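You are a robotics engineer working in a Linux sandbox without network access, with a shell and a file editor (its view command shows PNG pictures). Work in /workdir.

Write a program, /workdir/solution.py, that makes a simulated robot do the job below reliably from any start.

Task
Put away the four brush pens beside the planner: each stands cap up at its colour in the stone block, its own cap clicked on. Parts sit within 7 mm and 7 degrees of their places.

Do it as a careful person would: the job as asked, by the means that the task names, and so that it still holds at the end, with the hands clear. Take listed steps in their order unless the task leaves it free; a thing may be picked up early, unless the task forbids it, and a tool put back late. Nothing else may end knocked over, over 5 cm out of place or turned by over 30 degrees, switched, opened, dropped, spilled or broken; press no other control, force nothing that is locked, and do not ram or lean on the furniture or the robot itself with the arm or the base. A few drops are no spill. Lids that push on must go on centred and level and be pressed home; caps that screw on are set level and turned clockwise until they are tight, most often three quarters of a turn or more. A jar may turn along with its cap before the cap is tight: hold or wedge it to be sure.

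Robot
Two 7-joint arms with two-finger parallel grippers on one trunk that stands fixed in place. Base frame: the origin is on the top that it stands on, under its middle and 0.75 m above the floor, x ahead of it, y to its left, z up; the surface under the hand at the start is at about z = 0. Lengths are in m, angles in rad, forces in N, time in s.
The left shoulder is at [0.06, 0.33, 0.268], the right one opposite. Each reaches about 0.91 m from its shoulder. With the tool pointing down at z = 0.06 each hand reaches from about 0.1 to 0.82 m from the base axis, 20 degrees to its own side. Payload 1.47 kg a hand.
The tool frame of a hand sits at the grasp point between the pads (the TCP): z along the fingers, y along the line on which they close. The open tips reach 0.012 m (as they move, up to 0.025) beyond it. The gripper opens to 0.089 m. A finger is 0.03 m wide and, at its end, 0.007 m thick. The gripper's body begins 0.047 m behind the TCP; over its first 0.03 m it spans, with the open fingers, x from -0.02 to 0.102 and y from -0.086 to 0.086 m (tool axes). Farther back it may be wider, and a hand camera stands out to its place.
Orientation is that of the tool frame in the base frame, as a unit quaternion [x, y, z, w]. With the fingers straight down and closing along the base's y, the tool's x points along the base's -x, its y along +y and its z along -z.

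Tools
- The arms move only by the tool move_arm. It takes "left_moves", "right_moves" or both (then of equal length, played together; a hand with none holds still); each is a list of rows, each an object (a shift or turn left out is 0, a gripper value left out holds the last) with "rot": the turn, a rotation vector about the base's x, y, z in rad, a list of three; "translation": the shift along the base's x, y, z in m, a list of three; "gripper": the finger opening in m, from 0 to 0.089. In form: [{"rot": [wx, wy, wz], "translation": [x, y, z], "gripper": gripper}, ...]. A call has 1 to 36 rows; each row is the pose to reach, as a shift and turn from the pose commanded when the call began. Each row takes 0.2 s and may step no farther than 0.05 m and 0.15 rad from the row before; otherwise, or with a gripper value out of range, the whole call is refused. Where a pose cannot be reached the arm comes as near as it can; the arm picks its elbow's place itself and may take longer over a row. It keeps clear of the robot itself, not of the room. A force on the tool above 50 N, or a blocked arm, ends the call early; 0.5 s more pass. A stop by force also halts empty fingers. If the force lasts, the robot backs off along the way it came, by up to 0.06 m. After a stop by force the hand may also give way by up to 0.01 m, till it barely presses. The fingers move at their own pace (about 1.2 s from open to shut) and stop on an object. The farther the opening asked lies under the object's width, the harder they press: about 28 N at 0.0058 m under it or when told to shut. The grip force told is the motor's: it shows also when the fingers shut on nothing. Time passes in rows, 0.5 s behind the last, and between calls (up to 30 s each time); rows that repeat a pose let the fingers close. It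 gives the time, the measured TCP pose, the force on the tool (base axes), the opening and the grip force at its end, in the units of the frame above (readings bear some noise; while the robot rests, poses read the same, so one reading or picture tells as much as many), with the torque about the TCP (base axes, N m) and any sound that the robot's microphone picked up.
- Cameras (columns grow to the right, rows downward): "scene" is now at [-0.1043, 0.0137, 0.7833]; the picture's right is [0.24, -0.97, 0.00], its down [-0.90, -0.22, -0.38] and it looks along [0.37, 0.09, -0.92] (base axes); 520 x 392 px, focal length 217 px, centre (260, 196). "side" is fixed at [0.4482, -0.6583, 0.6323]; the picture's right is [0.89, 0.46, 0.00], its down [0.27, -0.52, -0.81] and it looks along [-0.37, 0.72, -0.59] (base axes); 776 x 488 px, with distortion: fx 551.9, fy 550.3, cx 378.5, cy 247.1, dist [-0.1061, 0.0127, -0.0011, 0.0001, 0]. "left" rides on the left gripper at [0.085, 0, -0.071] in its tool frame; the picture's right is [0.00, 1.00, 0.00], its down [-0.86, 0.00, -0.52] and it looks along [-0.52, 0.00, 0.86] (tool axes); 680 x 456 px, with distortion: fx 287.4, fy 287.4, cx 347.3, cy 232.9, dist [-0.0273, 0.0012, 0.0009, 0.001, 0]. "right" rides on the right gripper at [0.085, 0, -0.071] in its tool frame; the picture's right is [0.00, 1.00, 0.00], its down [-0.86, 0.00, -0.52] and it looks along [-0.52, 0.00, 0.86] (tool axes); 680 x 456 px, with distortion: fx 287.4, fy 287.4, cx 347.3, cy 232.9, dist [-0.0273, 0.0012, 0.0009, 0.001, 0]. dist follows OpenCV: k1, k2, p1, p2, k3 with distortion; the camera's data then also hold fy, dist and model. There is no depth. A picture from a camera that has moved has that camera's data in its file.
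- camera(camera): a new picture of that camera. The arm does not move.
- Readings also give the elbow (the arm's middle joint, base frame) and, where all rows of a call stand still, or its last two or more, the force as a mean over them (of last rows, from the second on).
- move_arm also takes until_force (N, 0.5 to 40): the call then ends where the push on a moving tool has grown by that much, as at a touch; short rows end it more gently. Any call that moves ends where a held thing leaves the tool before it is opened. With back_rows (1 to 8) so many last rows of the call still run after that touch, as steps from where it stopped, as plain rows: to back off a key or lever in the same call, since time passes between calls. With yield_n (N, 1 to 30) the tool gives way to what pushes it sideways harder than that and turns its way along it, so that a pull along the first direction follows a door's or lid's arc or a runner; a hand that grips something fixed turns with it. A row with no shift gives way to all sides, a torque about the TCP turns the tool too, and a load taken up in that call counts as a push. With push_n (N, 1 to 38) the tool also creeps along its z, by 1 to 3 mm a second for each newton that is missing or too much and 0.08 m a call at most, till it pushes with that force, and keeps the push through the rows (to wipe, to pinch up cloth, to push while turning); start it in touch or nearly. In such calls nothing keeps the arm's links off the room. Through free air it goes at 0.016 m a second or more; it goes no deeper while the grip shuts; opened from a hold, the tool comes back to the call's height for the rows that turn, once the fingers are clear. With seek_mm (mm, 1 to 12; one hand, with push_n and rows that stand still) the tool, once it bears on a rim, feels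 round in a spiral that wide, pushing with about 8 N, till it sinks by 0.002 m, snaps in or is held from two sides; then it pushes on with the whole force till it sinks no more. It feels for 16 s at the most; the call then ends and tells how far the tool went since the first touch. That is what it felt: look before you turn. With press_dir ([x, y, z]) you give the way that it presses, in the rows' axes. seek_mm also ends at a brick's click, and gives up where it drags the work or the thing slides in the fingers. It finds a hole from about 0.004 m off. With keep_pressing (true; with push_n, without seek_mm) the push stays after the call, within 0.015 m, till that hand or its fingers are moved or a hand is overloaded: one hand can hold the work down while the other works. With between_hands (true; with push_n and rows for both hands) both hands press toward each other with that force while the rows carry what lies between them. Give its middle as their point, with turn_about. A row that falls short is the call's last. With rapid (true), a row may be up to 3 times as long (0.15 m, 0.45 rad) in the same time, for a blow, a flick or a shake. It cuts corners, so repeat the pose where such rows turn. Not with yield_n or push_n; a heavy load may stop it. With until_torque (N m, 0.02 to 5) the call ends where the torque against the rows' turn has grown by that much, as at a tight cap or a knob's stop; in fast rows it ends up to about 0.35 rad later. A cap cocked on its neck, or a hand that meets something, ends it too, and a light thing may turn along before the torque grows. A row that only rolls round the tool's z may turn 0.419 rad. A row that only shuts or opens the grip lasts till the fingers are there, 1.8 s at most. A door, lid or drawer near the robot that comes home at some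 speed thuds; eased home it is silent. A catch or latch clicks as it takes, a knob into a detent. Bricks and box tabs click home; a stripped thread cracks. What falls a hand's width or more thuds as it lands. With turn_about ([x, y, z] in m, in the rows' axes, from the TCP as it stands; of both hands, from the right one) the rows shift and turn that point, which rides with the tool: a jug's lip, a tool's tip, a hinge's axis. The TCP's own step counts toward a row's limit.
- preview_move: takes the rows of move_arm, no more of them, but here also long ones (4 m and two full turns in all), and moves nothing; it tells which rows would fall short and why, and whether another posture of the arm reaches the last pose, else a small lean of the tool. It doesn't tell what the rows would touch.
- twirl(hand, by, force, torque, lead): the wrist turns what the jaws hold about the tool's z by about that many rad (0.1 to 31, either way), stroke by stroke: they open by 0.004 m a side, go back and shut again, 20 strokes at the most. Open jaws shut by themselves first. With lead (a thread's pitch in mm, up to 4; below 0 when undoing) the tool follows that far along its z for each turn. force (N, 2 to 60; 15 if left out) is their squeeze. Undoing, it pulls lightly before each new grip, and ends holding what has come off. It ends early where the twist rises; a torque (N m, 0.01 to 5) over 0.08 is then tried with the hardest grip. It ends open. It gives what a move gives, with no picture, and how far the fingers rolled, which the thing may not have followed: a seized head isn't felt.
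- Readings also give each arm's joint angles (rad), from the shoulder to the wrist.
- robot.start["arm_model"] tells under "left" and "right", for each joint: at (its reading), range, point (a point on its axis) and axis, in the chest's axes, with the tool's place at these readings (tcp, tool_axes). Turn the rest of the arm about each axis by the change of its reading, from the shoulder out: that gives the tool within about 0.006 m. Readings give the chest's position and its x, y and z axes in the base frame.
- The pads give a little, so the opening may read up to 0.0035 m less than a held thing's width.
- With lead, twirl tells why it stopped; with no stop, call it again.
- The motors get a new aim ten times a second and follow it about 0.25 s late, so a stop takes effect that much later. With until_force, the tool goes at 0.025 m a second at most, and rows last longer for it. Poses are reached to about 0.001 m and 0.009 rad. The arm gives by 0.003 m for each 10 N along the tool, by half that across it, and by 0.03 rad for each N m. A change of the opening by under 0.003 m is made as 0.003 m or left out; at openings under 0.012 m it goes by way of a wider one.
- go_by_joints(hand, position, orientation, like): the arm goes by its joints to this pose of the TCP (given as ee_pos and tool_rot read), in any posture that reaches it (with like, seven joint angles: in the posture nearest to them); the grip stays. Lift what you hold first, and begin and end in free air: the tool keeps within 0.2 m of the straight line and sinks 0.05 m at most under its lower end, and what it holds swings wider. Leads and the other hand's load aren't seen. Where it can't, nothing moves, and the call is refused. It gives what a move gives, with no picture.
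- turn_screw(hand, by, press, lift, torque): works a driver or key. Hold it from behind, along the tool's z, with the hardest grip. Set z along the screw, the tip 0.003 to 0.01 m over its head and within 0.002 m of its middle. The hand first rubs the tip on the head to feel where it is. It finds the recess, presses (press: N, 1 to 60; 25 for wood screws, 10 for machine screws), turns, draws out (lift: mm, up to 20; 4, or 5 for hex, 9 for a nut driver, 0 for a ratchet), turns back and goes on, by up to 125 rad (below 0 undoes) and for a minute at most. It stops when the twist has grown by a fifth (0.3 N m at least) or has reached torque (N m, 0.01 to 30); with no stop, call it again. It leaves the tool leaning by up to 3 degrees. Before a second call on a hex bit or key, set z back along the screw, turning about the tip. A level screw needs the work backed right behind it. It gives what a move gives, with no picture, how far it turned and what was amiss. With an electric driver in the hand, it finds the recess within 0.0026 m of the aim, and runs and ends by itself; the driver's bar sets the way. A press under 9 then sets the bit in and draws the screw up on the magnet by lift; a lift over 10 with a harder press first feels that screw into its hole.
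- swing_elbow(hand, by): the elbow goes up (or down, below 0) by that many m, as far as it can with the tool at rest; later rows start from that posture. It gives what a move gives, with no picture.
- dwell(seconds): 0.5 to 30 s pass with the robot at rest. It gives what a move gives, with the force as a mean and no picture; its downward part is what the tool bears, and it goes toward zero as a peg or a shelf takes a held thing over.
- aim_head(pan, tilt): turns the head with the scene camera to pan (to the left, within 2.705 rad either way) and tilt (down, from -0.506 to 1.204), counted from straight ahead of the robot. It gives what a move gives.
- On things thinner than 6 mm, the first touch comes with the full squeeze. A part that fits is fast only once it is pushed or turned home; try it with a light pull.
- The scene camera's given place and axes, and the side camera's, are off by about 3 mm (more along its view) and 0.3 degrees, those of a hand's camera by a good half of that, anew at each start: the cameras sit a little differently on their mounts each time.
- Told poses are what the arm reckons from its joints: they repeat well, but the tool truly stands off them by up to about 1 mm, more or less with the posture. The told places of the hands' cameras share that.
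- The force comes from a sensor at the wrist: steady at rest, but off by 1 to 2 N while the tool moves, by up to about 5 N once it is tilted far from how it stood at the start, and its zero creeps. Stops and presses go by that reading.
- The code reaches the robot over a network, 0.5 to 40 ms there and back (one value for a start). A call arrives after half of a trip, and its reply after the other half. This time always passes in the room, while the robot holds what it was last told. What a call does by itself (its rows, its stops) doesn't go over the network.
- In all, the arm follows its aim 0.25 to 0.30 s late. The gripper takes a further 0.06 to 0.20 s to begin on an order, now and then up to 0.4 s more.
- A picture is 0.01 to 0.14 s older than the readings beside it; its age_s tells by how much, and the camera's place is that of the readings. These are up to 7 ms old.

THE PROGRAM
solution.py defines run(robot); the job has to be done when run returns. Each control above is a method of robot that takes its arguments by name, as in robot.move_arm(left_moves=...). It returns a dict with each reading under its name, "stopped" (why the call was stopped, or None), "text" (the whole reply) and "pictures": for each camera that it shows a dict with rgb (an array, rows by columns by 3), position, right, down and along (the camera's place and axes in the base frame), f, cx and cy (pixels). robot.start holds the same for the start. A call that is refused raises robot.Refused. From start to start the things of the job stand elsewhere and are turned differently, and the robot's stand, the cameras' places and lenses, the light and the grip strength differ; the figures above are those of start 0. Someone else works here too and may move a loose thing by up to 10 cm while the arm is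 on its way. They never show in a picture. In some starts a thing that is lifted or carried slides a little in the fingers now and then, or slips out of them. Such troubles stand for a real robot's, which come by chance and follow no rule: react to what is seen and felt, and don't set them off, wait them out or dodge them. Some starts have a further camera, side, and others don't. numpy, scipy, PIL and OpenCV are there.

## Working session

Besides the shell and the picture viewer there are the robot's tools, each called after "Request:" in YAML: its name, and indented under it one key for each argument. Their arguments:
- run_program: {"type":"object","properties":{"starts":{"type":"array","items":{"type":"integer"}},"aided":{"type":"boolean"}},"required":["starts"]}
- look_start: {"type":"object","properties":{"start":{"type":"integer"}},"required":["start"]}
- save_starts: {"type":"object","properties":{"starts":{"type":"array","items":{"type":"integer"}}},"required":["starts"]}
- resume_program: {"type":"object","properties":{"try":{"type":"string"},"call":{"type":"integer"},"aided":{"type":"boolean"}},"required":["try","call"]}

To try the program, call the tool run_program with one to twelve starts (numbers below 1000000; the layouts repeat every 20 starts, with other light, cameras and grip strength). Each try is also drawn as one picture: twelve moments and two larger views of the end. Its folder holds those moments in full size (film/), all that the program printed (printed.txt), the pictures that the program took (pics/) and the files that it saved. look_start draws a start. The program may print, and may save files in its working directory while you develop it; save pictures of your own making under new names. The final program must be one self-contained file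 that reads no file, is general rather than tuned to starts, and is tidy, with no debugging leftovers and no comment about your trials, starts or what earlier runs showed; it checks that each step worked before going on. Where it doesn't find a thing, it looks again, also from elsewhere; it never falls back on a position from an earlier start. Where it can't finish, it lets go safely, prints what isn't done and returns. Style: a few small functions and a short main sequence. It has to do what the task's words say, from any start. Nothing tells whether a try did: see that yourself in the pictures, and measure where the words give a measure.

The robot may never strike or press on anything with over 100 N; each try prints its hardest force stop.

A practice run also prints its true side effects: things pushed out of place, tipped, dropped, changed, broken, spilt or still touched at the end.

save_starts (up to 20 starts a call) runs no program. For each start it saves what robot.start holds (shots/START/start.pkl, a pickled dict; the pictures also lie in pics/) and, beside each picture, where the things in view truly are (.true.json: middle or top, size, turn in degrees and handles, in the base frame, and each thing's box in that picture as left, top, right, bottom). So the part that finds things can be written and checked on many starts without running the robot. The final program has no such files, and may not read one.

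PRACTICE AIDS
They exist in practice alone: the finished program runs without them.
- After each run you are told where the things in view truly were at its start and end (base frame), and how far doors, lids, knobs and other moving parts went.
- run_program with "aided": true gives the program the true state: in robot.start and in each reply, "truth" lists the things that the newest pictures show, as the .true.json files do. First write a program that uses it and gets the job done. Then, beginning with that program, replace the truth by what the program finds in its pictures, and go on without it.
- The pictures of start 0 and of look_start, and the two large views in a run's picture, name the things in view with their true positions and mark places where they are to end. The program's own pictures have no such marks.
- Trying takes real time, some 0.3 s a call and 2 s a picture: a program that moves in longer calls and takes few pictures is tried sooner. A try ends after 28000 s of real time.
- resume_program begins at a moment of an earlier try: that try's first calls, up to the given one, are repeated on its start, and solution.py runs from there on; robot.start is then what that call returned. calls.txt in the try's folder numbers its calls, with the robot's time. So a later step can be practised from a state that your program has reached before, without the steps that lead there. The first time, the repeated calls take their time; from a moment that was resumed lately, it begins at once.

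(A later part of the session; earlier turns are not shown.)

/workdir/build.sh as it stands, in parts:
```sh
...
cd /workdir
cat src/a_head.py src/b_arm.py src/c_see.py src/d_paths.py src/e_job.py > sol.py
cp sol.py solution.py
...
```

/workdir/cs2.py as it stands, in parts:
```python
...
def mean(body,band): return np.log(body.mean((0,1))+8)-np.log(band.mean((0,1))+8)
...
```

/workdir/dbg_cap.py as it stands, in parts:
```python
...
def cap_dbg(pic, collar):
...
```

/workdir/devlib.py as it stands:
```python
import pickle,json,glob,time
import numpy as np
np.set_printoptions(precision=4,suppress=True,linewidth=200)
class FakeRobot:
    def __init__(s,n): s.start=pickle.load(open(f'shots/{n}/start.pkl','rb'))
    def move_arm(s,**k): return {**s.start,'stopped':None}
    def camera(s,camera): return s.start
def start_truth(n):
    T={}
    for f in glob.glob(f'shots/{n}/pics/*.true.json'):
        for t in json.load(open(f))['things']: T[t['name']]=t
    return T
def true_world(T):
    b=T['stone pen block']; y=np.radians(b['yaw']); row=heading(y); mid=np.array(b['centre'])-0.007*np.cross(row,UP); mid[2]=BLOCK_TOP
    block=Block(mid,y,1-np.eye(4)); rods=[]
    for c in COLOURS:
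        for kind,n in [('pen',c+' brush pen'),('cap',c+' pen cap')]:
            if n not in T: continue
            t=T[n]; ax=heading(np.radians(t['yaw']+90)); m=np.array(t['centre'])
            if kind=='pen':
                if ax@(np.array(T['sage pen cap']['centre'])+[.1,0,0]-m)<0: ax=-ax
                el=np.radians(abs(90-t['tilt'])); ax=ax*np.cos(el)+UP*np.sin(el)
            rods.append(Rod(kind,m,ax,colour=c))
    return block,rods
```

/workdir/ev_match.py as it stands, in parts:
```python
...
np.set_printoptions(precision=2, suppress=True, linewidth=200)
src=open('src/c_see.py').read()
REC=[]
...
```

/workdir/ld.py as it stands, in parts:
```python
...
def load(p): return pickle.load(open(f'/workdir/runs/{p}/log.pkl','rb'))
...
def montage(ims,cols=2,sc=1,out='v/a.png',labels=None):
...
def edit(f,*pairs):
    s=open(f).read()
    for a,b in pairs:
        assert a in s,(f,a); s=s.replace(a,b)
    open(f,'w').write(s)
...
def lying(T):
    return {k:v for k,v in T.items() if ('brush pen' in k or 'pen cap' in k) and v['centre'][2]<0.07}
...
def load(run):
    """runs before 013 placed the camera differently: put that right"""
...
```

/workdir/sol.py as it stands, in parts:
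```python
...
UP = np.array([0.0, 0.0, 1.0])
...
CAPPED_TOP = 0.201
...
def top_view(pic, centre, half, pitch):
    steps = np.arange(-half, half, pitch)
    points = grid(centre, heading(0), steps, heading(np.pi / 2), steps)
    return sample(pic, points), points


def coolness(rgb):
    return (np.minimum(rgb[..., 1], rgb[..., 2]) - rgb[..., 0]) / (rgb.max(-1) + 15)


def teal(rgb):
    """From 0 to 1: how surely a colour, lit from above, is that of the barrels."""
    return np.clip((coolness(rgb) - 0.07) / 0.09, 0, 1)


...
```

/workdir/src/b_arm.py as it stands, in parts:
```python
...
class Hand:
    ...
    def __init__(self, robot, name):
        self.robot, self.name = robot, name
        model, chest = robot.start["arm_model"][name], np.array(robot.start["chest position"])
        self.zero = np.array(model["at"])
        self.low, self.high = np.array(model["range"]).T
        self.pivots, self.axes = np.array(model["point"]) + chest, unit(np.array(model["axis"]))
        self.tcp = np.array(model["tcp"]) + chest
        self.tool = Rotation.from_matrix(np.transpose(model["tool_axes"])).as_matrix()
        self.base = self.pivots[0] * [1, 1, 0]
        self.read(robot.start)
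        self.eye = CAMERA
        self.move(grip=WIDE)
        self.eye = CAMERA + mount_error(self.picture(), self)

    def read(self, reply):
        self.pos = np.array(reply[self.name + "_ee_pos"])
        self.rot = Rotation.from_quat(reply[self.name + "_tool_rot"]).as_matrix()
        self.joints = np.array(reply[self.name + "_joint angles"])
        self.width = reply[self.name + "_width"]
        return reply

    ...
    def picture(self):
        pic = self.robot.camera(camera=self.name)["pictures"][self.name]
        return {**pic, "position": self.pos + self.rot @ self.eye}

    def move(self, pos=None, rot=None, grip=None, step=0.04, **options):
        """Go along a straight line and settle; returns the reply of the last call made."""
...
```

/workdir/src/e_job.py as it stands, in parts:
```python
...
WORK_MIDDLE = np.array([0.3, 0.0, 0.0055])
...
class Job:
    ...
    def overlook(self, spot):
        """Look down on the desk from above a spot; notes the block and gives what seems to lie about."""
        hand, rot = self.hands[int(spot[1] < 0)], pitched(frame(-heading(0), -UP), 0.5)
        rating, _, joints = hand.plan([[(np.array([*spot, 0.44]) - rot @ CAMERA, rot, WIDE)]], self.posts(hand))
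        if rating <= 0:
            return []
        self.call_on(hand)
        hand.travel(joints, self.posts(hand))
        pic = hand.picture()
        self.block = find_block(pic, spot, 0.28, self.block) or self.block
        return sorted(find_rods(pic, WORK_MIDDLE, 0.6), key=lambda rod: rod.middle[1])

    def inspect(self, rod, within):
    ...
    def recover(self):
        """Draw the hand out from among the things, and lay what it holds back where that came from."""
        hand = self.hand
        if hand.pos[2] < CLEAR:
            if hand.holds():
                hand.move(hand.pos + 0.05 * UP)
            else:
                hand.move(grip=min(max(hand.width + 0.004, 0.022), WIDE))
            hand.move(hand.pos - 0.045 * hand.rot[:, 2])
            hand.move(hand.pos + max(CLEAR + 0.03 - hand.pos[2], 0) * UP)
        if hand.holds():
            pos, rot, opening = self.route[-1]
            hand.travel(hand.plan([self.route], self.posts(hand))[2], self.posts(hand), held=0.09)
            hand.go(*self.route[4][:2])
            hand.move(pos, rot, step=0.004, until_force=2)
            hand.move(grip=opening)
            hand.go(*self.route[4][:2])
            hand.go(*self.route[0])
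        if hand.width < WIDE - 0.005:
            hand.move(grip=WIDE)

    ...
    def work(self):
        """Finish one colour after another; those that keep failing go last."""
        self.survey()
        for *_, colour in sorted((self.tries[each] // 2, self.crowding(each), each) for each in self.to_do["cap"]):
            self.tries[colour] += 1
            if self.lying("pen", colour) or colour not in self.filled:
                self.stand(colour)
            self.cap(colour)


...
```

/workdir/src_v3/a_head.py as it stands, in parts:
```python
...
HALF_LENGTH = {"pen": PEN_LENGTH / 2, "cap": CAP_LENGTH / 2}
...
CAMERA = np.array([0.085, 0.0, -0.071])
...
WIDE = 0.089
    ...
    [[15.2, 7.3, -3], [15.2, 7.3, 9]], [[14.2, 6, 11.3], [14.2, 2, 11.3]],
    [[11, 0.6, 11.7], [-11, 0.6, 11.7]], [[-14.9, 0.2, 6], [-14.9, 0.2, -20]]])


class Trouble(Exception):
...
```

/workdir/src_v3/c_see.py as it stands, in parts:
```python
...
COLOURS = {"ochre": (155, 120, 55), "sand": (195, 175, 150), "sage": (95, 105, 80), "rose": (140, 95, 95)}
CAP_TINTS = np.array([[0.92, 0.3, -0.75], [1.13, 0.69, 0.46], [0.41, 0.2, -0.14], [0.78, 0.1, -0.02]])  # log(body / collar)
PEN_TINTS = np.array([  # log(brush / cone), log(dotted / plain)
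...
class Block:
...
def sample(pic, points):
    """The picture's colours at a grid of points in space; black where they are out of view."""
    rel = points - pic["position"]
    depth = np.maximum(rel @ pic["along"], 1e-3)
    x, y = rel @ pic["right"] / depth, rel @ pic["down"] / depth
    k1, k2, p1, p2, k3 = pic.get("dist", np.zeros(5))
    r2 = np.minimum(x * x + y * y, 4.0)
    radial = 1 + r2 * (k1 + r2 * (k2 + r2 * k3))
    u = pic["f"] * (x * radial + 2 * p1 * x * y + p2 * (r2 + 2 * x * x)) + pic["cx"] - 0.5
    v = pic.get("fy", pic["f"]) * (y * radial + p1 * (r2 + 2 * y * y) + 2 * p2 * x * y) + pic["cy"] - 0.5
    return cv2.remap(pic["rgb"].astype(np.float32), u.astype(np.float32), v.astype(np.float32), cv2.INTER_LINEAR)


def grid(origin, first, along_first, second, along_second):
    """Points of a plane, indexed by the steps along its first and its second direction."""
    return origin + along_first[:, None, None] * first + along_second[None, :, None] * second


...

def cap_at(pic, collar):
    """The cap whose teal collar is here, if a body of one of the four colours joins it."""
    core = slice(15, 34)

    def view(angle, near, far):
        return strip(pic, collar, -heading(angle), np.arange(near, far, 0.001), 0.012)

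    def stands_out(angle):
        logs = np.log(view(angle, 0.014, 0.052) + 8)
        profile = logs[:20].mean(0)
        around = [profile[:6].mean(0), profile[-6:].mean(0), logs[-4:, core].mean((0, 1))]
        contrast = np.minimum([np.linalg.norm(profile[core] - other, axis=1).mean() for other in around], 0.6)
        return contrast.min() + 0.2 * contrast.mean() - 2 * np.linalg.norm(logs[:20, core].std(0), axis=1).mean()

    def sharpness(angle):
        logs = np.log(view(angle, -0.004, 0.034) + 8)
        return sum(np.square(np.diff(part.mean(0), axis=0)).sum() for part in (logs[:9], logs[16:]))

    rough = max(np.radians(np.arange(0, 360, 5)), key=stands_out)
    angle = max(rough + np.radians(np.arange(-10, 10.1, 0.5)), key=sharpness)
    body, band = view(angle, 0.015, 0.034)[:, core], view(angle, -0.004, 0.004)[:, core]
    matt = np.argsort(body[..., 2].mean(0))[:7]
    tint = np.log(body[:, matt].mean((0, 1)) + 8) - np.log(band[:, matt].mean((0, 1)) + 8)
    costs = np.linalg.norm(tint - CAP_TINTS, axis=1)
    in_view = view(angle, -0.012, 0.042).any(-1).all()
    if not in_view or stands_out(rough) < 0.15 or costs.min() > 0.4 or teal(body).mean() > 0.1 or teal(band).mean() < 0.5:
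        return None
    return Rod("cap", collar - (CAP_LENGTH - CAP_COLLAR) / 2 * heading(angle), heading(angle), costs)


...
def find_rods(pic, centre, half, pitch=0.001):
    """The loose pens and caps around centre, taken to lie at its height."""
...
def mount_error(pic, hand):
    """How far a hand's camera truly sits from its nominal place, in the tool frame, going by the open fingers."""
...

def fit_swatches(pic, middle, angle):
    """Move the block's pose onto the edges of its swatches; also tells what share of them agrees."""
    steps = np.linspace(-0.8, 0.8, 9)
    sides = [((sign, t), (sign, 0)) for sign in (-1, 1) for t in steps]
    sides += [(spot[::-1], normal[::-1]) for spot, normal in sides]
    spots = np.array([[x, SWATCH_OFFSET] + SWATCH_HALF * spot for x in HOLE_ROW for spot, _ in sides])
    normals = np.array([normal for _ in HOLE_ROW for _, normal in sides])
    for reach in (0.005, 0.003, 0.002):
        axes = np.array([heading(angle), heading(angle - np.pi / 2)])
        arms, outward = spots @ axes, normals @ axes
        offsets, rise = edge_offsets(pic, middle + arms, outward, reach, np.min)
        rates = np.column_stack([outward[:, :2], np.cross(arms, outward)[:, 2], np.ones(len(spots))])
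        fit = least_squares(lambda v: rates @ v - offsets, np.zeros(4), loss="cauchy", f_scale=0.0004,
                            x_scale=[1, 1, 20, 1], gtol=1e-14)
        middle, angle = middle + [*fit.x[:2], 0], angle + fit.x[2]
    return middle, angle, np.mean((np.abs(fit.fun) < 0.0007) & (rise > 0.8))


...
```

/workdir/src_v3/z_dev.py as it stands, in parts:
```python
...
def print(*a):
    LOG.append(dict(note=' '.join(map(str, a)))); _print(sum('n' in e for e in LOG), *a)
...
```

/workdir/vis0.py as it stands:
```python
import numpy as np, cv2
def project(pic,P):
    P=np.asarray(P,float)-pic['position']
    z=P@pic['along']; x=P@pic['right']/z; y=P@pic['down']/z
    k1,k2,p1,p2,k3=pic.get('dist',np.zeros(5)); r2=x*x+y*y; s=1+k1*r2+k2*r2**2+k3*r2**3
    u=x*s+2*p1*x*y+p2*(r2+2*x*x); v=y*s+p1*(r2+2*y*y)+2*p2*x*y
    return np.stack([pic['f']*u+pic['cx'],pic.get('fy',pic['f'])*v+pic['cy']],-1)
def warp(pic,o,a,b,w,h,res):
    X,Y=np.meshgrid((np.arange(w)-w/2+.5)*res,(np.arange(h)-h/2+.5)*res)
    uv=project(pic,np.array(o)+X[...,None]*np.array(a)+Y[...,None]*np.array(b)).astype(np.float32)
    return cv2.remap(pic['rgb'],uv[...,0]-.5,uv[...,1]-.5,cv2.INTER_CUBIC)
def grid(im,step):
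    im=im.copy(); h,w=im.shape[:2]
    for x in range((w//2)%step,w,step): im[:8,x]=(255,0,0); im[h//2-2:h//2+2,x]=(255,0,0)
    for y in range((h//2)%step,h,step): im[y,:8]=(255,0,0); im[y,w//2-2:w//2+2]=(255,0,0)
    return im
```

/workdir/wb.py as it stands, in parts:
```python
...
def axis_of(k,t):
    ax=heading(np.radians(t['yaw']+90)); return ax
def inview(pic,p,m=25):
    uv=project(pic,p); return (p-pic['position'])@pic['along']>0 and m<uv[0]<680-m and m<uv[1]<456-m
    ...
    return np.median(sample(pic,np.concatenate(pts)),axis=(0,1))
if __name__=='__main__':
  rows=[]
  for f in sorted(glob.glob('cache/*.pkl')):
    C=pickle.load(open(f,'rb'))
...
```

```bash
cd /workdir && python3 - <<'E'
exec(open('ld.py').read())
edit('src/a_head.py',("""    [[11, 0.6, 11.7], [-11, 0.6, 11.7]], [[-14.9, 0.2, 6], [-14.9, 0.2, -20]]])
""","""    [[11, 0.6, 11.7], [-11, 0.6, 11.7]], [[-14.9, 0.2, 6], [-14.9, 0.2, -20]]])
PAD_TINT = np.array([1.12, 1.0, 0.86])  # of the grey pads over the wooden desk, in white light
"""))
edit('src/b_arm.py',("""        self.eye = CAMERA
        self.move(grip=WIDE)
        self.eye = CAMERA + mount_error(self.picture(), self)
""","""        self.eye, self.gains = CAMERA, 1.0
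        self.move(grip=WIDE)
        pic = self.picture()
        self.eye, self.gains = CAMERA + mount_error(pic, self), white_balance(pic, self)
"""),("""        return {**pic, "position": self.pos + self.rot @ self.eye}
""","""        return {**pic, "position": self.pos + self.rot @ self.eye, "gains": self.gains}
"""))
edit('src/c_see.py',("""    return cv2.remap(pic["rgb"].astype(np.float32), u.astype(np.float32), v.astype(np.float32), cv2.INTER_LINEAR)
""","""    rgb = cv2.remap(pic["rgb"].astype(np.float32), u.astype(np.float32), v.astype(np.float32), cv2.INTER_LINEAR)
    return rgb * pic["gains"]
"""),("""def fit_swatches(pic""",'''def white_balance(pic, hand):
    """The gains that take the colour cast out of a hand's pictures, going by the pads of the open fingers."""
    x, y, z = hand.rot.T
    pads = [grid(hand.pos + side * hand.width / 2 * y, x, np.linspace(-0.009, 0.009, 8), z, np.linspace(-0.015, 0.006, 8))
            for side in (1, -1)]
    shade = np.median(sample(pic, np.concatenate(pads)), axis=(0, 1))
    return np.clip(PAD_TINT * shade[1] / shade, 0.8, 1.25).astype(np.float32)


def fit_swatches(pic'''),
("CAP_TINTS = np.array([[0.92, 0.3, -0.75], [1.13, 0.69, 0.46], [0.41, 0.2, -0.14], [0.78, 0.1, -0.02]])","CAP_TINTS = np.array([[0.81, 0.24, -0.79], [1.02, 0.6, 0.38], [0.44, 0.24, -0.06], [0.7, 0.06, -0.07]])"),
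("""    tint = np.log(body[:, matt].mean((0, 1)) + 8) - np.log(band[:, matt].mean((0, 1)) + 8)
    costs = np.linalg.norm(tint - CAP_TINTS, axis=1)
""","""    off = np.log(body[:, matt].mean((0, 1)) + 8) - np.log(band[:, matt].mean((0, 1)) + 8) - CAP_TINTS
    costs = np.linalg.norm(off - 0.5 * off.mean(1, keepdims=True), axis=1)
"""))
E
cat > ev_rods.py <<'E'
# find_rods over the cache: misses and false finds. usage: ev_rods.py out [nowb] [prefix..]
exec(open('wb.py').read().split("if __name__")[0])
from multiprocessing import Pool
import types
cv2.setNumThreads(1)
def with_gains(C,wb=True):
    G={h:white_balance({**f['pic'],'gains':1.0},types.SimpleNamespace(**f['pose'])) if wb else 1.0 for h,f in C['first'].items()}
    for c in C['calls']: c['args'][0]['gains']=G[c['hand']]
    return C
def one(f):
    C=with_gains(pickle.load(open(f,'rb')),'nowb' not in sys.argv); out=[]
    for i,c in enumerate(C['calls']):
        pic=c['args'][0]; close=c['args'][2]<.3; R=find_rods(*c['args']); used=set()
        for k,t in lying(c['T']).items():
            p=np.array(t['centre']); ax=axis_of(k,t); kind='cap' if 'cap' in k else 'pen'
            m=[j for j,x in enumerate(R) if x.kind==kind and np.linalg.norm((x.middle-p)[:2])<(0.012 if close else 0.025) and (abs(x.axis@ax)>0.9 if kind=='pen' else x.axis@ax>0.9)]; used|=set(m)
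            if k not in c['seen']: continue
            if close and np.linalg.norm(p-c['args'][1])>0.015: continue
            if not all(inview(pic,p+s*HALF_LENGTH[kind]*ax,30) for s in(1,-1)): continue
            out.append(dict(f=f,i=i,n=c['n'],close=close,name=k,kind=kind,ok=bool(m),p=p,col=list(COLOURS)[np.argmin(R[m[0]].costs)] if m and kind=='cap' else None))
        out+=[dict(f=f,i=i,n=c['n'],close=close,name='false',kind=x.kind,ok=False,p=x.middle) for j,x in enumerate(R) if j not in used]
    return out
def report(D):
    for close in(True,False):
        for kind in('pen','cap'):
            S=[d for d in D if d['close']==close and d['kind']==kind]; t=[d for d in S if d['name']!='false']
            print('close' if close else 'far',kind,'missed',sum(not d['ok'] for d in t),'of',len(t),'false',len(S)-len(t),'wrong colour',sum(d['ok'] and kind=='cap' and d['col']!=d['name'].split()[0] for d in t))
if __name__=='__main__':
    pre=tuple('cache/'+a for a in sys.argv[2:] if a!='nowb') or ('cache/',)
    with Pool(2) as p: D=sum(p.map(one,[f for f in sorted(glob.glob('cache/*.pkl')) if f.startswith(pre)],1),[])
    pickle.dump(D,open(sys.argv[1],'wb')); report(D)
E
export OMP_NUM_THREADS=1 OPENBLAS_NUM_THREADS=1; time python3 ev_rods.py r1.pkl
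```

```text
close pen missed 0 of 972 false 26 wrong colour 0
close cap missed 6 of 1060 false 27 wrong colour 0
far pen missed 13 of 420 false 10 wrong colour 0
far cap missed 99 of 669 false 141 wrong colour 5
real	5m48.336s
user	10m30.352s
sys	0m23.836s
```

```bash
cd /workdir && cat > ev_show.py <<'E'
# usage: ev_show.py results close|far pen|cap miss|false [max] [skip]
exec(open('ev_rods.py').read().split("if __name__")[0])
D=pickle.load(open(sys.argv[1],'rb'))
S=[d for d in D if d['close']==(sys.argv[2]=='close') and d['kind']==sys.argv[3] and not d['ok'] and (d['name']=='false')==(sys.argv[4]=='false')]
N=int(sys.argv[5]) if len(sys.argv)>5 else 40
if len(S)>N: S=[S[i] for i in np.linspace(0,len(S)-1,N).astype(int)]
ims=[];lab=[];cur=None
for d in S:
    if d['f']!=cur: cur=d['f']; C=with_gains(pickle.load(open(cur,'rb')))
    pic=C['calls'][d['i']]['args'][0]; h=0.045 if d['kind']=='cap' else 0.11
    ims.append(top_view(pic,d['p'],h,h/60)[0]); lab.append(f"{d['f'][15:-4]}:{d['n']} {d['name'][:2]}")
montage(ims,10,1,labels=lab)
if len(S)<=12: print([(d['f'][6:-4],d['n'],d['p'].round(2).tolist()) for d in S])
E
python3 ev_show.py r1.pkl close cap miss; cp v/a.png v/b1.png; python3 ev_show.py r1.pkl close cap false 20; cp v/a.png v/b2.png;  python3 ev_show.py r1.pkl far cap miss 30; cp v/a.png v/b3.png; python3 ev_show.py r1.pkl far cap false 30; cp v/a.png v/b4.png; python3 - <<'E'
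import cv2,numpy as np
a=[cv2.imread(f'/workdir/v/b{i}.png') for i in(1,2,3,4)]; W=max(x.shape[1] for x in a)
cv2.imwrite('/workdir/v/a.png',np.vstack([np.pad(x,((0,8),(0,W-x.shape[1]),(0,0))) for x in a]))
E
```

```text
Traceback (most recent call last):
  File "/workdir/ev_show.py", line 2, in <module>
    exec(open('ev_rods.py').read().split("if __name__")[0])
    ~~~~^^^^^^^^^^^^^^^^^^^^^^^^^^^^^^^^^^^^^^^^^^^^^^^^^^^
  File "<string>", line 2
    exec(open('wb.py').read().split("
                                    ^
SyntaxError: unterminated string literal (detected at line 2)
Traceback (most recent call last):
  File "/workdir/ev_show.py", line 2, in <module>
    exec(open('ev_rods.py').read().split("if __name__")[0])
    ~~~~^^^^^^^^^^^^^^^^^^^^^^^^^^^^^^^^^^^^^^^^^^^^^^^^^^^
  File "<string>", line 2
    exec(open('wb.py').read().split("
                                    ^
SyntaxError: unterminated string literal (detected at line 2)
Traceback (most recent call last):
  File "/workdir/ev_show.py", line 2, in <module>
    exec(open('ev_rods.py').read().split("if __name__")[0])
    ~~~~^^^^^^^^^^^^^^^^^^^^^^^^^^^^^^^^^^^^^^^^^^^^^^^^^^^
  File "<string>", line 2
    exec(open('wb.py').read().split("
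                                    ^
SyntaxError: unterminated string literal (detected at line 2)
Traceback (most recent call last):
  File "/workdir/ev_show.py", line 2, in <module>
    exec(open('ev_rods.py').read().split("if __name__")[0])
    ~~~~^^^^^^^^^^^^^^^^^^^^^^^^^^^^^^^^^^^^^^^^^^^^^^^^^^^
  File "<string>", line 2
    exec(open('wb.py').read().split("
                                    ^
SyntaxError: unterminated string literal (detected at line 2)
```

View /workdir/v/a.png

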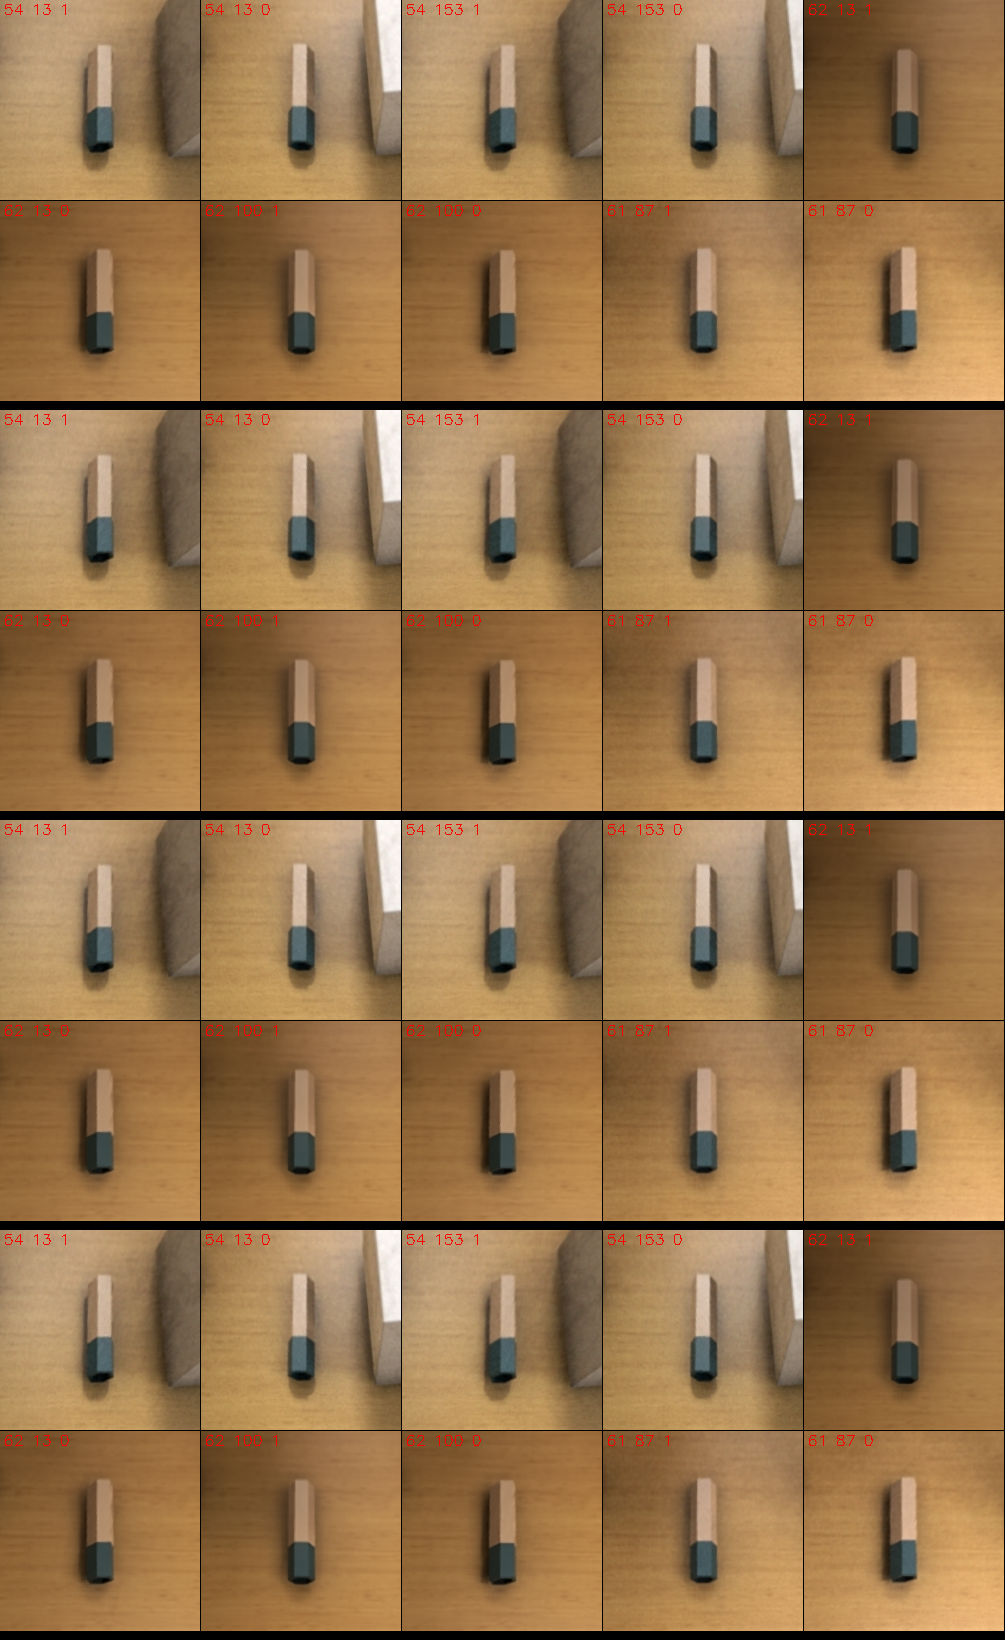

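```bash
cd /workdir && sed -i '2s/.*/exec(open("ev_rods.py").read().rsplit("if __name__",1)[0])/' ev_show.py && cat > stack.py <<'E'
import cv2,numpy as np,sys
a=[cv2.imread(f'/workdir/v/b{i}.png') for i in range(1,int(sys.argv[1])+1)]; W=max(x.shape[1] for x in a)
cv2.imwrite('/workdir/v/a.png',np.vstack([np.pad(x,((0,8),(0,W-x.shape[1]),(0,0))) for x in a]))
E
python3 ev_show.py r1.pkl close cap miss && cp v/a.png v/b1.png && python3 ev_show.py r1.pkl close cap false 20 && cp v/a.png v/b2.png &&  python3 ev_show.py r1.pkl far cap miss 30 && cp v/a.png v/b3.png && python3 ev_show.py r1.pkl far cap false 30 && cp v/a.png v/b4.png && python3 stack.py 4
```

```text
[('016_start25', 484, [0.34, -0.3, 0.01]), ('016_start25', 484, [0.34, -0.3, 0.01]), ('018_start49', 30, [0.33, 0.17, 0.02]), ('019_start54', 83, [0.25, -0.24, 0.01]), ('019_start54', 125, [0.25, -0.24, 0.01]), ('019_start54', 175, [0.25, -0.24, 0.01])]
```

View /workdir/v/a.png

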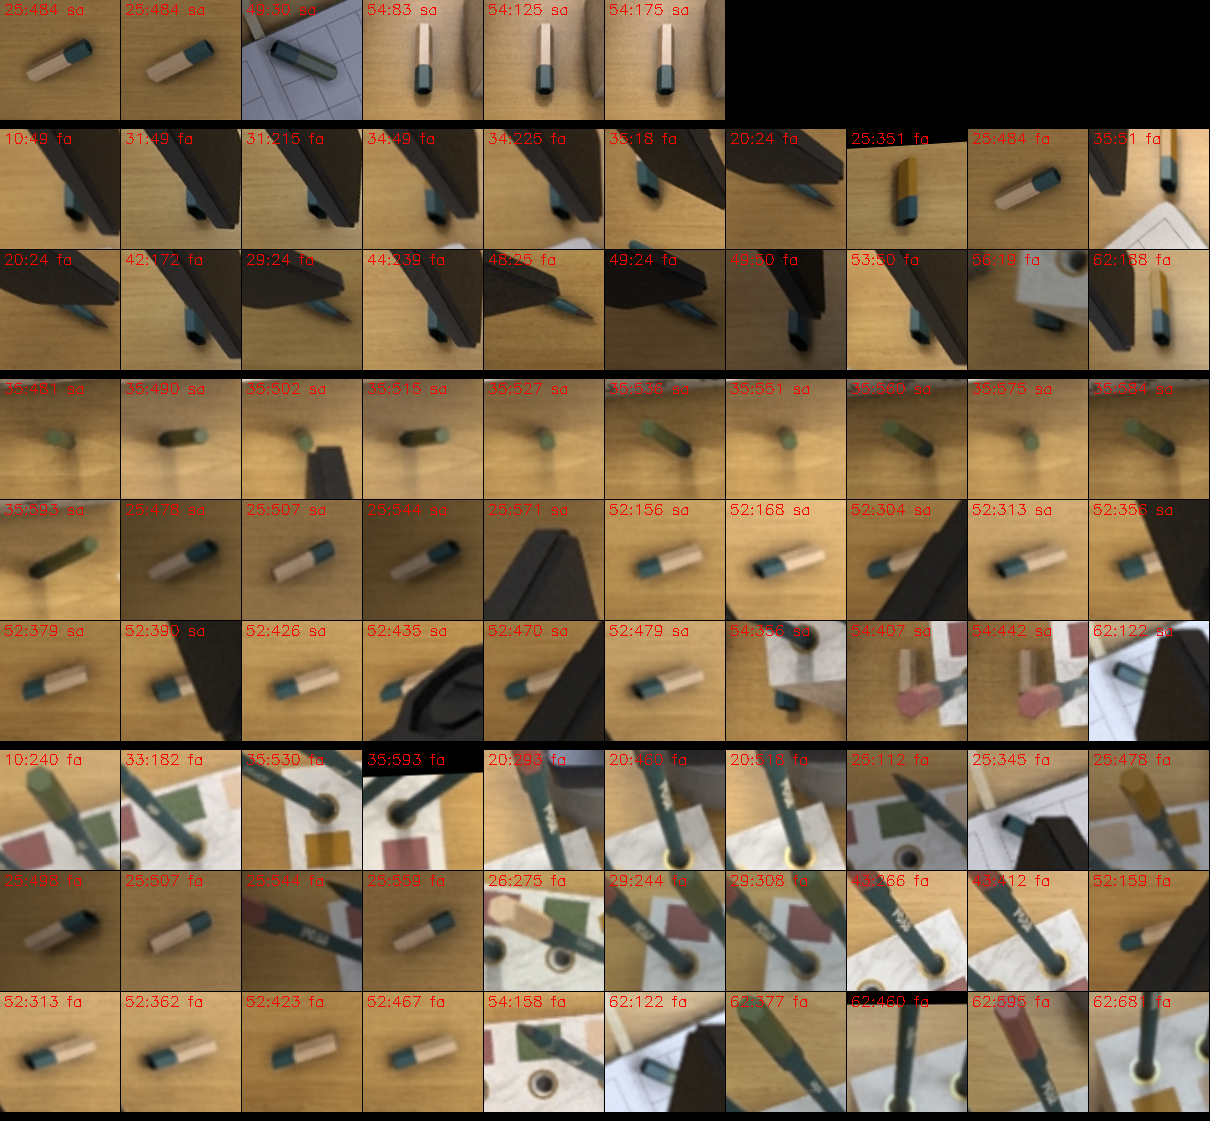

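```bash
cd /workdir && cat > dbg2.py <<'E'
exec(open("ev_rods.py").read().rsplit("if __name__",1)[0])
exec(open('dbg_cap.py').read().split('\n',1)[1].rsplit("if __name__",1)[0])
ims=[]
for r,ns,name in [('019_start54',(83,125,175),'sand'),('018_start49',(30,),'sage'),('019_start61',(87,),'sand')]:
    C=with_gains(pickle.load(open(f'cache/{r}.pkl','rb')))
    for c in C['calls']:
        if c['n'] not in ns: continue
        pic=c['args'][0]; t=c['T'][name+' pen cap']; p=np.array(t['centre']); ax=axis_of('',t)
        R=[x for x in find_rods(*c['args']) if np.linalg.norm(x.middle-p)<0.012]
        if R: continue
        rgb,pts=top_view(pic,p,0.04,0.0007); m=ndimage.binary_closing(ndimage.gaussian_filter(teal(rgb),0.0008/0.0007)>0.5,iterations=2)
        print(r,c['n'],pic['gains'],'area',m.sum()*0.49,((pts[m].mean(0)-p-0.01525*ax)*1e3).round(1),{k:np.round(v,2).tolist() for k,v in cap_dbg(pic,pts[m].mean(0)).items() if k!='parts'})
        ims+=[rgb,np.dstack([np.clip(coolness(rgb)*600+60,0,255)]*2+[m*255])]
montage(ims,8,1.3)
E
python3 dbg2.py
```

```text
019_start54 83 [1.0059 1.     0.9962] area 95.55 [2.2 0.3 0. ] {'rough': 0.0, 'so': 0.15000000596046448, 'tint': [0.9100000262260437, 0.5899999737739563, 0.41999998688697815], 'cost': 0.12, 'tb': 0.0, 'tc': 0.6399999856948853}
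019_start54 125 [1.0059 1.     0.9962] area 79.87 [2.8 0.1 0. ] {'rough': 5.0, 'so': 0.07000000029802322, 'tint': [1.0, 0.6899999976158142, 0.5299999713897705], 'cost': 0.17, 'tb': 0.0, 'tc': 0.5699999928474426}
019_start54 175 [1.0059 1.     0.9962] area 72.52 [ 3.3 -0.4  0. ] {'rough': 5.0, 'so': 0.10000000149011612, 'tint': [1.0399999618530273, 0.7099999785423279, 0.5299999713897705], 'cost': 0.19, 'tb': 0.0, 'tc': 0.5699999928474426}
018_start49 30 [0.971  1.     1.1679] area 249.9 [0.4 1.3 0. ] {'rough': 245.0, 'so': 0.6399999856948853, 'tint': [0.41999998688697815, 0.25, 0.019999999552965164], 'cost': 0.08, 'tb': 0.10000000149011612, 'tc': 1.0}
018_start49 30 [0.971  1.     1.1679] area 250.39 [0.8 1.5 0. ] {'rough': 245.0, 'so': 0.6499999761581421, 'tint': [0.44999998807907104, 0.2199999988079071, -0.12999999523162842], 'cost': 0.07, 'tb': 0.0, 'tc': 1.0}
```

View /workdir/v/a.png

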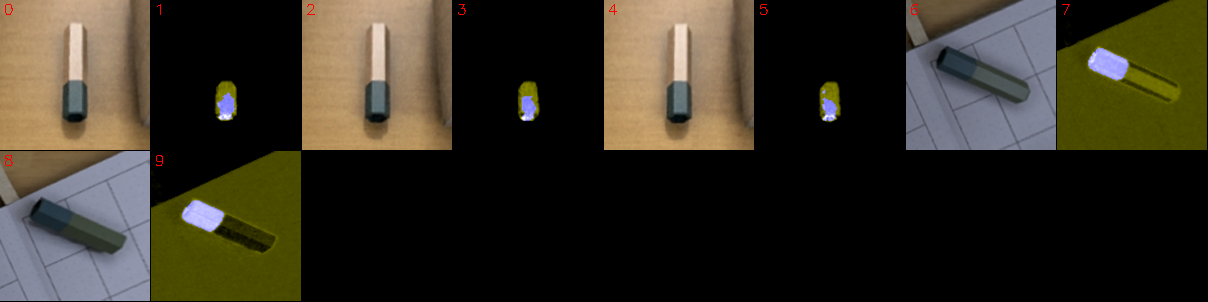

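```bash
cd /workdir && cat > cs3.py <<'E'
exec(open('ld.py').read())
D=pickle.load(open('capstrips.pkl','rb'))
for close in(True,False):
  for col in COLOURS:
    S=[d['s']*d['g'] for d in D if d['close']==close and d['colour']==col]
    A=np.array([(coolness(s[8:16,15:34]).mean(),coolness(s[27:46,15:34]).mean()) for s in S]); A=A[A[:,0]>0.05]
    q=[0,1,50,99,100]; print(close,col,len(A),'band',np.percentile(A[:,0],q).round(2),'body',np.percentile(A[:,1],q).round(2),'diff',np.percentile(A[:,0]-A[:,1],q).round(2))
E
python3 cs3.py
```

```text
True ochre 282 band [0.15 0.17 0.21 0.25 0.26] body [-0.73 -0.73 -0.59 -0.45 -0.43] diff [0.63 0.66 0.8  0.95 0.95]
True sand 334 band [0.12 0.14 0.2  0.27 0.28] body [-0.33 -0.32 -0.26 -0.18 -0.17] diff [0.33 0.33 0.46 0.57 0.58]
True sage 244 band [0.16 0.16 0.19 0.26 0.27] body [-0.21 -0.19 -0.1   0.03  0.06] diff [0.13 0.15 0.29 0.44 0.46]
True rose 252 band [0.12 0.15 0.22 0.25 0.26] body [-0.43 -0.41 -0.34 -0.24 -0.22] diff [0.42 0.44 0.57 0.64 0.64]
False ochre 167 band [0.06 0.09 0.16 0.23 0.23] body [-0.72 -0.72 -0.66 -0.42 -0.42] diff [0.53 0.54 0.82 0.92 0.93]
False sand 154 band [0.08 0.1  0.2  0.25 0.27] body [-0.35 -0.34 -0.28 -0.07 -0.07] diff [0.23 0.24 0.47 0.54 0.55]
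False sage 159 band [0.13 0.14 0.2  0.26 0.27] body [-0.26 -0.19 -0.1   0.    0.05] diff [0.11 0.15 0.3  0.44 0.44]
False rose 102 band [0.06 0.1  0.17 0.22 0.22] body [-0.43 -0.42 -0.37 -0.27 -0.26] diff [0.39 0.39 0.54 0.61 0.64]
```

```bash
cd /workdir && python3 - <<'E'
exec(open('ld.py').read())
edit('src/c_see.py',('''def cap_at(pic, collar):
    """The cap whose teal collar is here, if a body of one of the four colours joins it."""
    core = slice(15, 34)
''','''def cap_at(pic, spot):
    """The cap whose teal collar is at this spot, if a body of one of the four colours joins it."""
    rgb, points = top_view(pic, spot, 0.016, 0.0005)
    cool = ndimage.gaussian_filter(coolness(rgb), 1.6)
    parts, _ = ndimage.label(cool > min(0.115, cool[24:40, 24:40].mean() - 0.06))
    collar, core = points[parts == parts[24:40, 24:40].max()].mean(0), slice(15, 34)
'''),('''    if not in_view or stands_out(rough) < 0.15 or costs.min() > 0.4 or teal(body).mean() > 0.1 or teal(band).mean() < 0.5:
        return None
''','''    two_tone = coolness(band).mean() > max(coolness(body).mean(), -0.02) + 0.1
    if not in_view or not two_tone or stands_out(rough) < 0.15 or costs.min() > 0.4:
        return None
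'''))
edit('src/e_job.py',("self.tries[each] // 2","self.tries[each] // 3"))
edit('ev_rods.py',("x.axis@ax>0.9)]","abs(x.axis@ax)>0.9)]"),("ok=bool(m),p=p,","ok=bool(m),p=p,err=((R[m[0]].middle-p)@ax*np.sign(R[m[0]].axis@ax),np.cross(ax,R[m[0]].middle-p)[2],np.cross(ax,R[m[0]].axis)[2],R[m[0]].axis@ax) if m else None,"),
("if k not in c['seen']: continue","if k not in c['seen'] or abs(t['tilt']-90)>20: continue"))
E
cat >> ev_rods.py <<'E'
    for close in(True,False):
        A=np.array([d['err'] for d in D if d['ok'] and d['kind']=='cap' and d['close']==close]); print('cap err along/across mm, deg',np.percentile(A[:,:3]*[1e3,1e3,57],[0,1,50,99,100],axis=0).round(1).T.tolist(),'flipped',(A[:,3]<0).sum())
E
export OMP_NUM_THREADS=1 OPENBLAS_NUM_THREADS=1; time python3 ev_rods.py r2.pkl; python3 show.py 019_start56 212 232 | cut -c1-200
```

```text
close pen missed 0 of 972 false 26 wrong colour 0
close cap missed 1 of 1060 false 30 wrong colour 0
far pen missed 13 of 420 false 10 wrong colour 0
far cap missed 32 of 634 false 179 wrong colour 5
cap err along/across mm, deg [[-7.0, -6.0, -0.8, 1.0, 1.6], [-6.8, -5.5, 0.2, 4.7, 6.8], [-2.0, -1.0, 0.0, 1.0, 2.0]] flipped 2
cap err along/across mm, deg [[-11.5, -10.2, -0.0, 12.7, 13.9], [-6.9, -5.9, 0.3, 3.9, 7.0], [-18.6, -7.9, 0.0, 3.0, 4.5]] flipped 32
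212 mo l ['pick'] 354.4 76.6 122.5 w 13.1 F -0.4 0.2 0.0   [sac tool 4.4 0.4 20.5 tilt 90]
213 mo l ['pick'] 363.9 44.9 279.9 w 13.1 F -0.5 0.4 -0.5   [sac tool 4.9 0.7 20.9 tilt 90]
214 go l ['travel'] 195.2 -147.5 288.3 w 13.1 F -0.1 -0.2 -0.2   [sac tool 4.6 -0.1 20.3 tilt 90]
215 pic l ['approach']
   block err 0.3 -1.1 0.0
216 mo l ['approach'] 151.2 -128.0 224.9 w 13.1 F -1.0 0.0 0.4   [sac tool 5.0 -0.7 20.4 tilt 0]
217 mo l ['lean'] 150.9 -128.9 225.8 w 13.1 F -0.5 0.0 0.2   [sac tool 4.9 -0.4 20.4 tilt 0]
218 pic l ['lean']
219 mo l ['lean'] 209.9 -138.4 225.2 w 13.1 F -1.0 -0.1 0.2   [sac tool 4.2 -0.3 21.0 tilt 0]
220 pic l ['lean']
   standing_pen ['169.4', '-192.8', '157.0']
   standing_pen ['168.7', '-192.1', '157.0']
   stereo_line ['169.3 -190.8 157.0', '0.0 -0.0 1000.0']
221 mo l ['slip_on'] 177.4 -141.3 230.6 w 13.1 F -0.5 0.3 0.5   [sac tool 4.7 0.1 20.0 tilt 0]
222 mo l ['slip_on'] 172.3 -172.5 231.0 w 13.1 F -1.0 -0.1 0.5   [sac tool 4.1 0.3 20.7 tilt 0]
223 mo l ['slip_on'] 172.4 -171.5 196.8 w 13.1 F -0.6 -0.1 0.1   [sac tool 4.9 0.2 20.8 tilt 0]
224 mo l ['cap'] 174.4 -175.3 182.4 w 13.1 F -1.2 0.4 2.5 STOP 13 (left hand): the force on the tool changed  [sac tool 4.9 0.0 19.9 tilt 2]
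225 mo l ['cap'] 173.8 -176.8 181.9 w 13.1 F -1.1 0.2 3.9 STOP 9 (left hand): the force on the tool changed   [sac tool 4.9 -0.3 20.3 tilt 3]
226 mo l ['cap'] 173.9 -176.7 179.5 w 13.1 F -1.3 0.9 21.3   [sac tool 4.0 -0.3 20.4 tilt 3]
NOTE Trying again: the cap does not click.
227 mo l ['recover'] 172.9 -172.0 216.9 w 13.1 F -1.1 0.1 0.1   [sac tool 3.8 -0.4 20.2 tilt 1]
228 mo l ['recover'] 180.2 -129.9 218.0 w 13.1 F -2.2 -3.2 3.1   [sac tool 4.1 -0.6 20.3 tilt 2]
229 mo l ['recover'] 181.2 -127.8 297.3 w 13.1 F -0.7 0.1 0.2   [sac tool 4.2 -0.6 20.5 tilt 1]
230 go l ['travel'] 173.4 -88.7 433.0 w 13.1 F -0.8 0.5 -0.3   [sac tool 3.6 -0.4 21.3 tilt 88]
231 go l ['travel'] 364.6 46.0 279.7 w 13.1 F 0.1 -0.1 -0.5   [sac tool 4.8 0.4 20.7 tilt 92]
232 mo l ['recover'] 352.7 75.5 123.9 w 13.1 F 0.1 -0.5 -0.5   [sac tool 4.0 -0.2 20.9 tilt 92]
real	6m7.335s
user	10m58.247s
sys	0m27.510s
```

```bash
cd /workdir && python3 - <<'E'
exec(open('ld.py').read())
edit('src/e_job.py',('''        return sorted(find_rods(pic, WORK_MIDDLE, 0.6), key=lambda rod: rod.middle[1])
''','''        rods = [rod for rod in find_rods(pic, WORK_MIDDLE, 0.6) if not self.behind_pens(rod, pic)]
        return sorted(rods, key=lambda rod: rod.middle[1])

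    def behind_pens(self, rod, pic):
        """Whether a standing pen is in the line of sight, so that a part of it may have been taken for the rod."""
        sight = np.linspace(rod.middle + 0.3 * HALF_LENGTH[rod.kind] * rod.axis, pic["position"], 100)
        sight = sight[sight[:, 2] < CAPPED_TOP, :2]
        return any(np.linalg.norm(sight - self.block.holes[colour][:2], axis=1).min() < 0.012 for colour in self.filled)
'''),("hand.move(hand.pos + 0.05 * UP)","hand.move(hand.pos + 0.065 * UP)"))
E
cat > ev_behind.py <<'E'
exec(open("ev_rods.py").read().rsplit("if __name__",1)[0])
D=pickle.load(open('r2.pkl','rb')); S=[d for d in D if not d['close']]; cur=None; cnt={}; rest=[]
for d in S:
    if d['f']!=cur: cur=d['f']; C=pickle.load(open(cur,'rb'))
    c=C['calls'][d['i']]; pic=c['args'][0]
    holes=[np.array(v['centre']) for k,v in c['T'].items() if 'brush pen' in k and v['centre'][2]>0.09]
    sight=np.linspace(d['p'],pic['position'],100); sight=sight[sight[:,2]<CAPPED_TOP,:2]
    for lim in(0.012,0.018):
        b=any(np.linalg.norm(sight-h[:2],axis=1).min()<lim for h in holes)
        k=(lim,d['kind'],'false' if d['name']=='false' else 'true',b); cnt[k]=cnt.get(k,0)+1
    if d['name']=='false' and not b: rest.append(d)
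print(sorted(cnt.items())); pickle.dump(rest,open('rest.pkl','wb'))
E
python3 ev_behind.py; python3 ev_show.py rest.pkl far cap false 30 && cp v/a.png v/b1.png;  python3 ev_show.py r2.pkl far cap miss 20 && cp v/a.png v/b2.png; python3 ev_show.py r2.pkl close cap miss 20 && cp v/a.png v/b3.png; python3 stack.py 3
```

```text
[((0.012, 'cap', 'false', False), 44), ((0.012, 'cap', 'false', True), 135), ((0.012, 'cap', 'true', False), 630), ((0.012, 'cap', 'true', True), 4), ((0.012, 'pen', 'false', False), 1), ((0.012, 'pen', 'false', True), 9), ((0.012, 'pen', 'true', False), 420), ((0.018, 'cap', 'false', False), 44), ((0.018, 'cap', 'false', True), 135), ((0.018, 'cap', 'true', False), 626), ((0.018, 'cap', 'true', True), 8), ((0.018, 'pen', 'false', False), 1), ((0.018, 'pen', 'false', True), 9), ((0.018, 'pen', 'true', False), 420)]
[('019_start54', 83, [0.25, -0.24, 0.01])]
```

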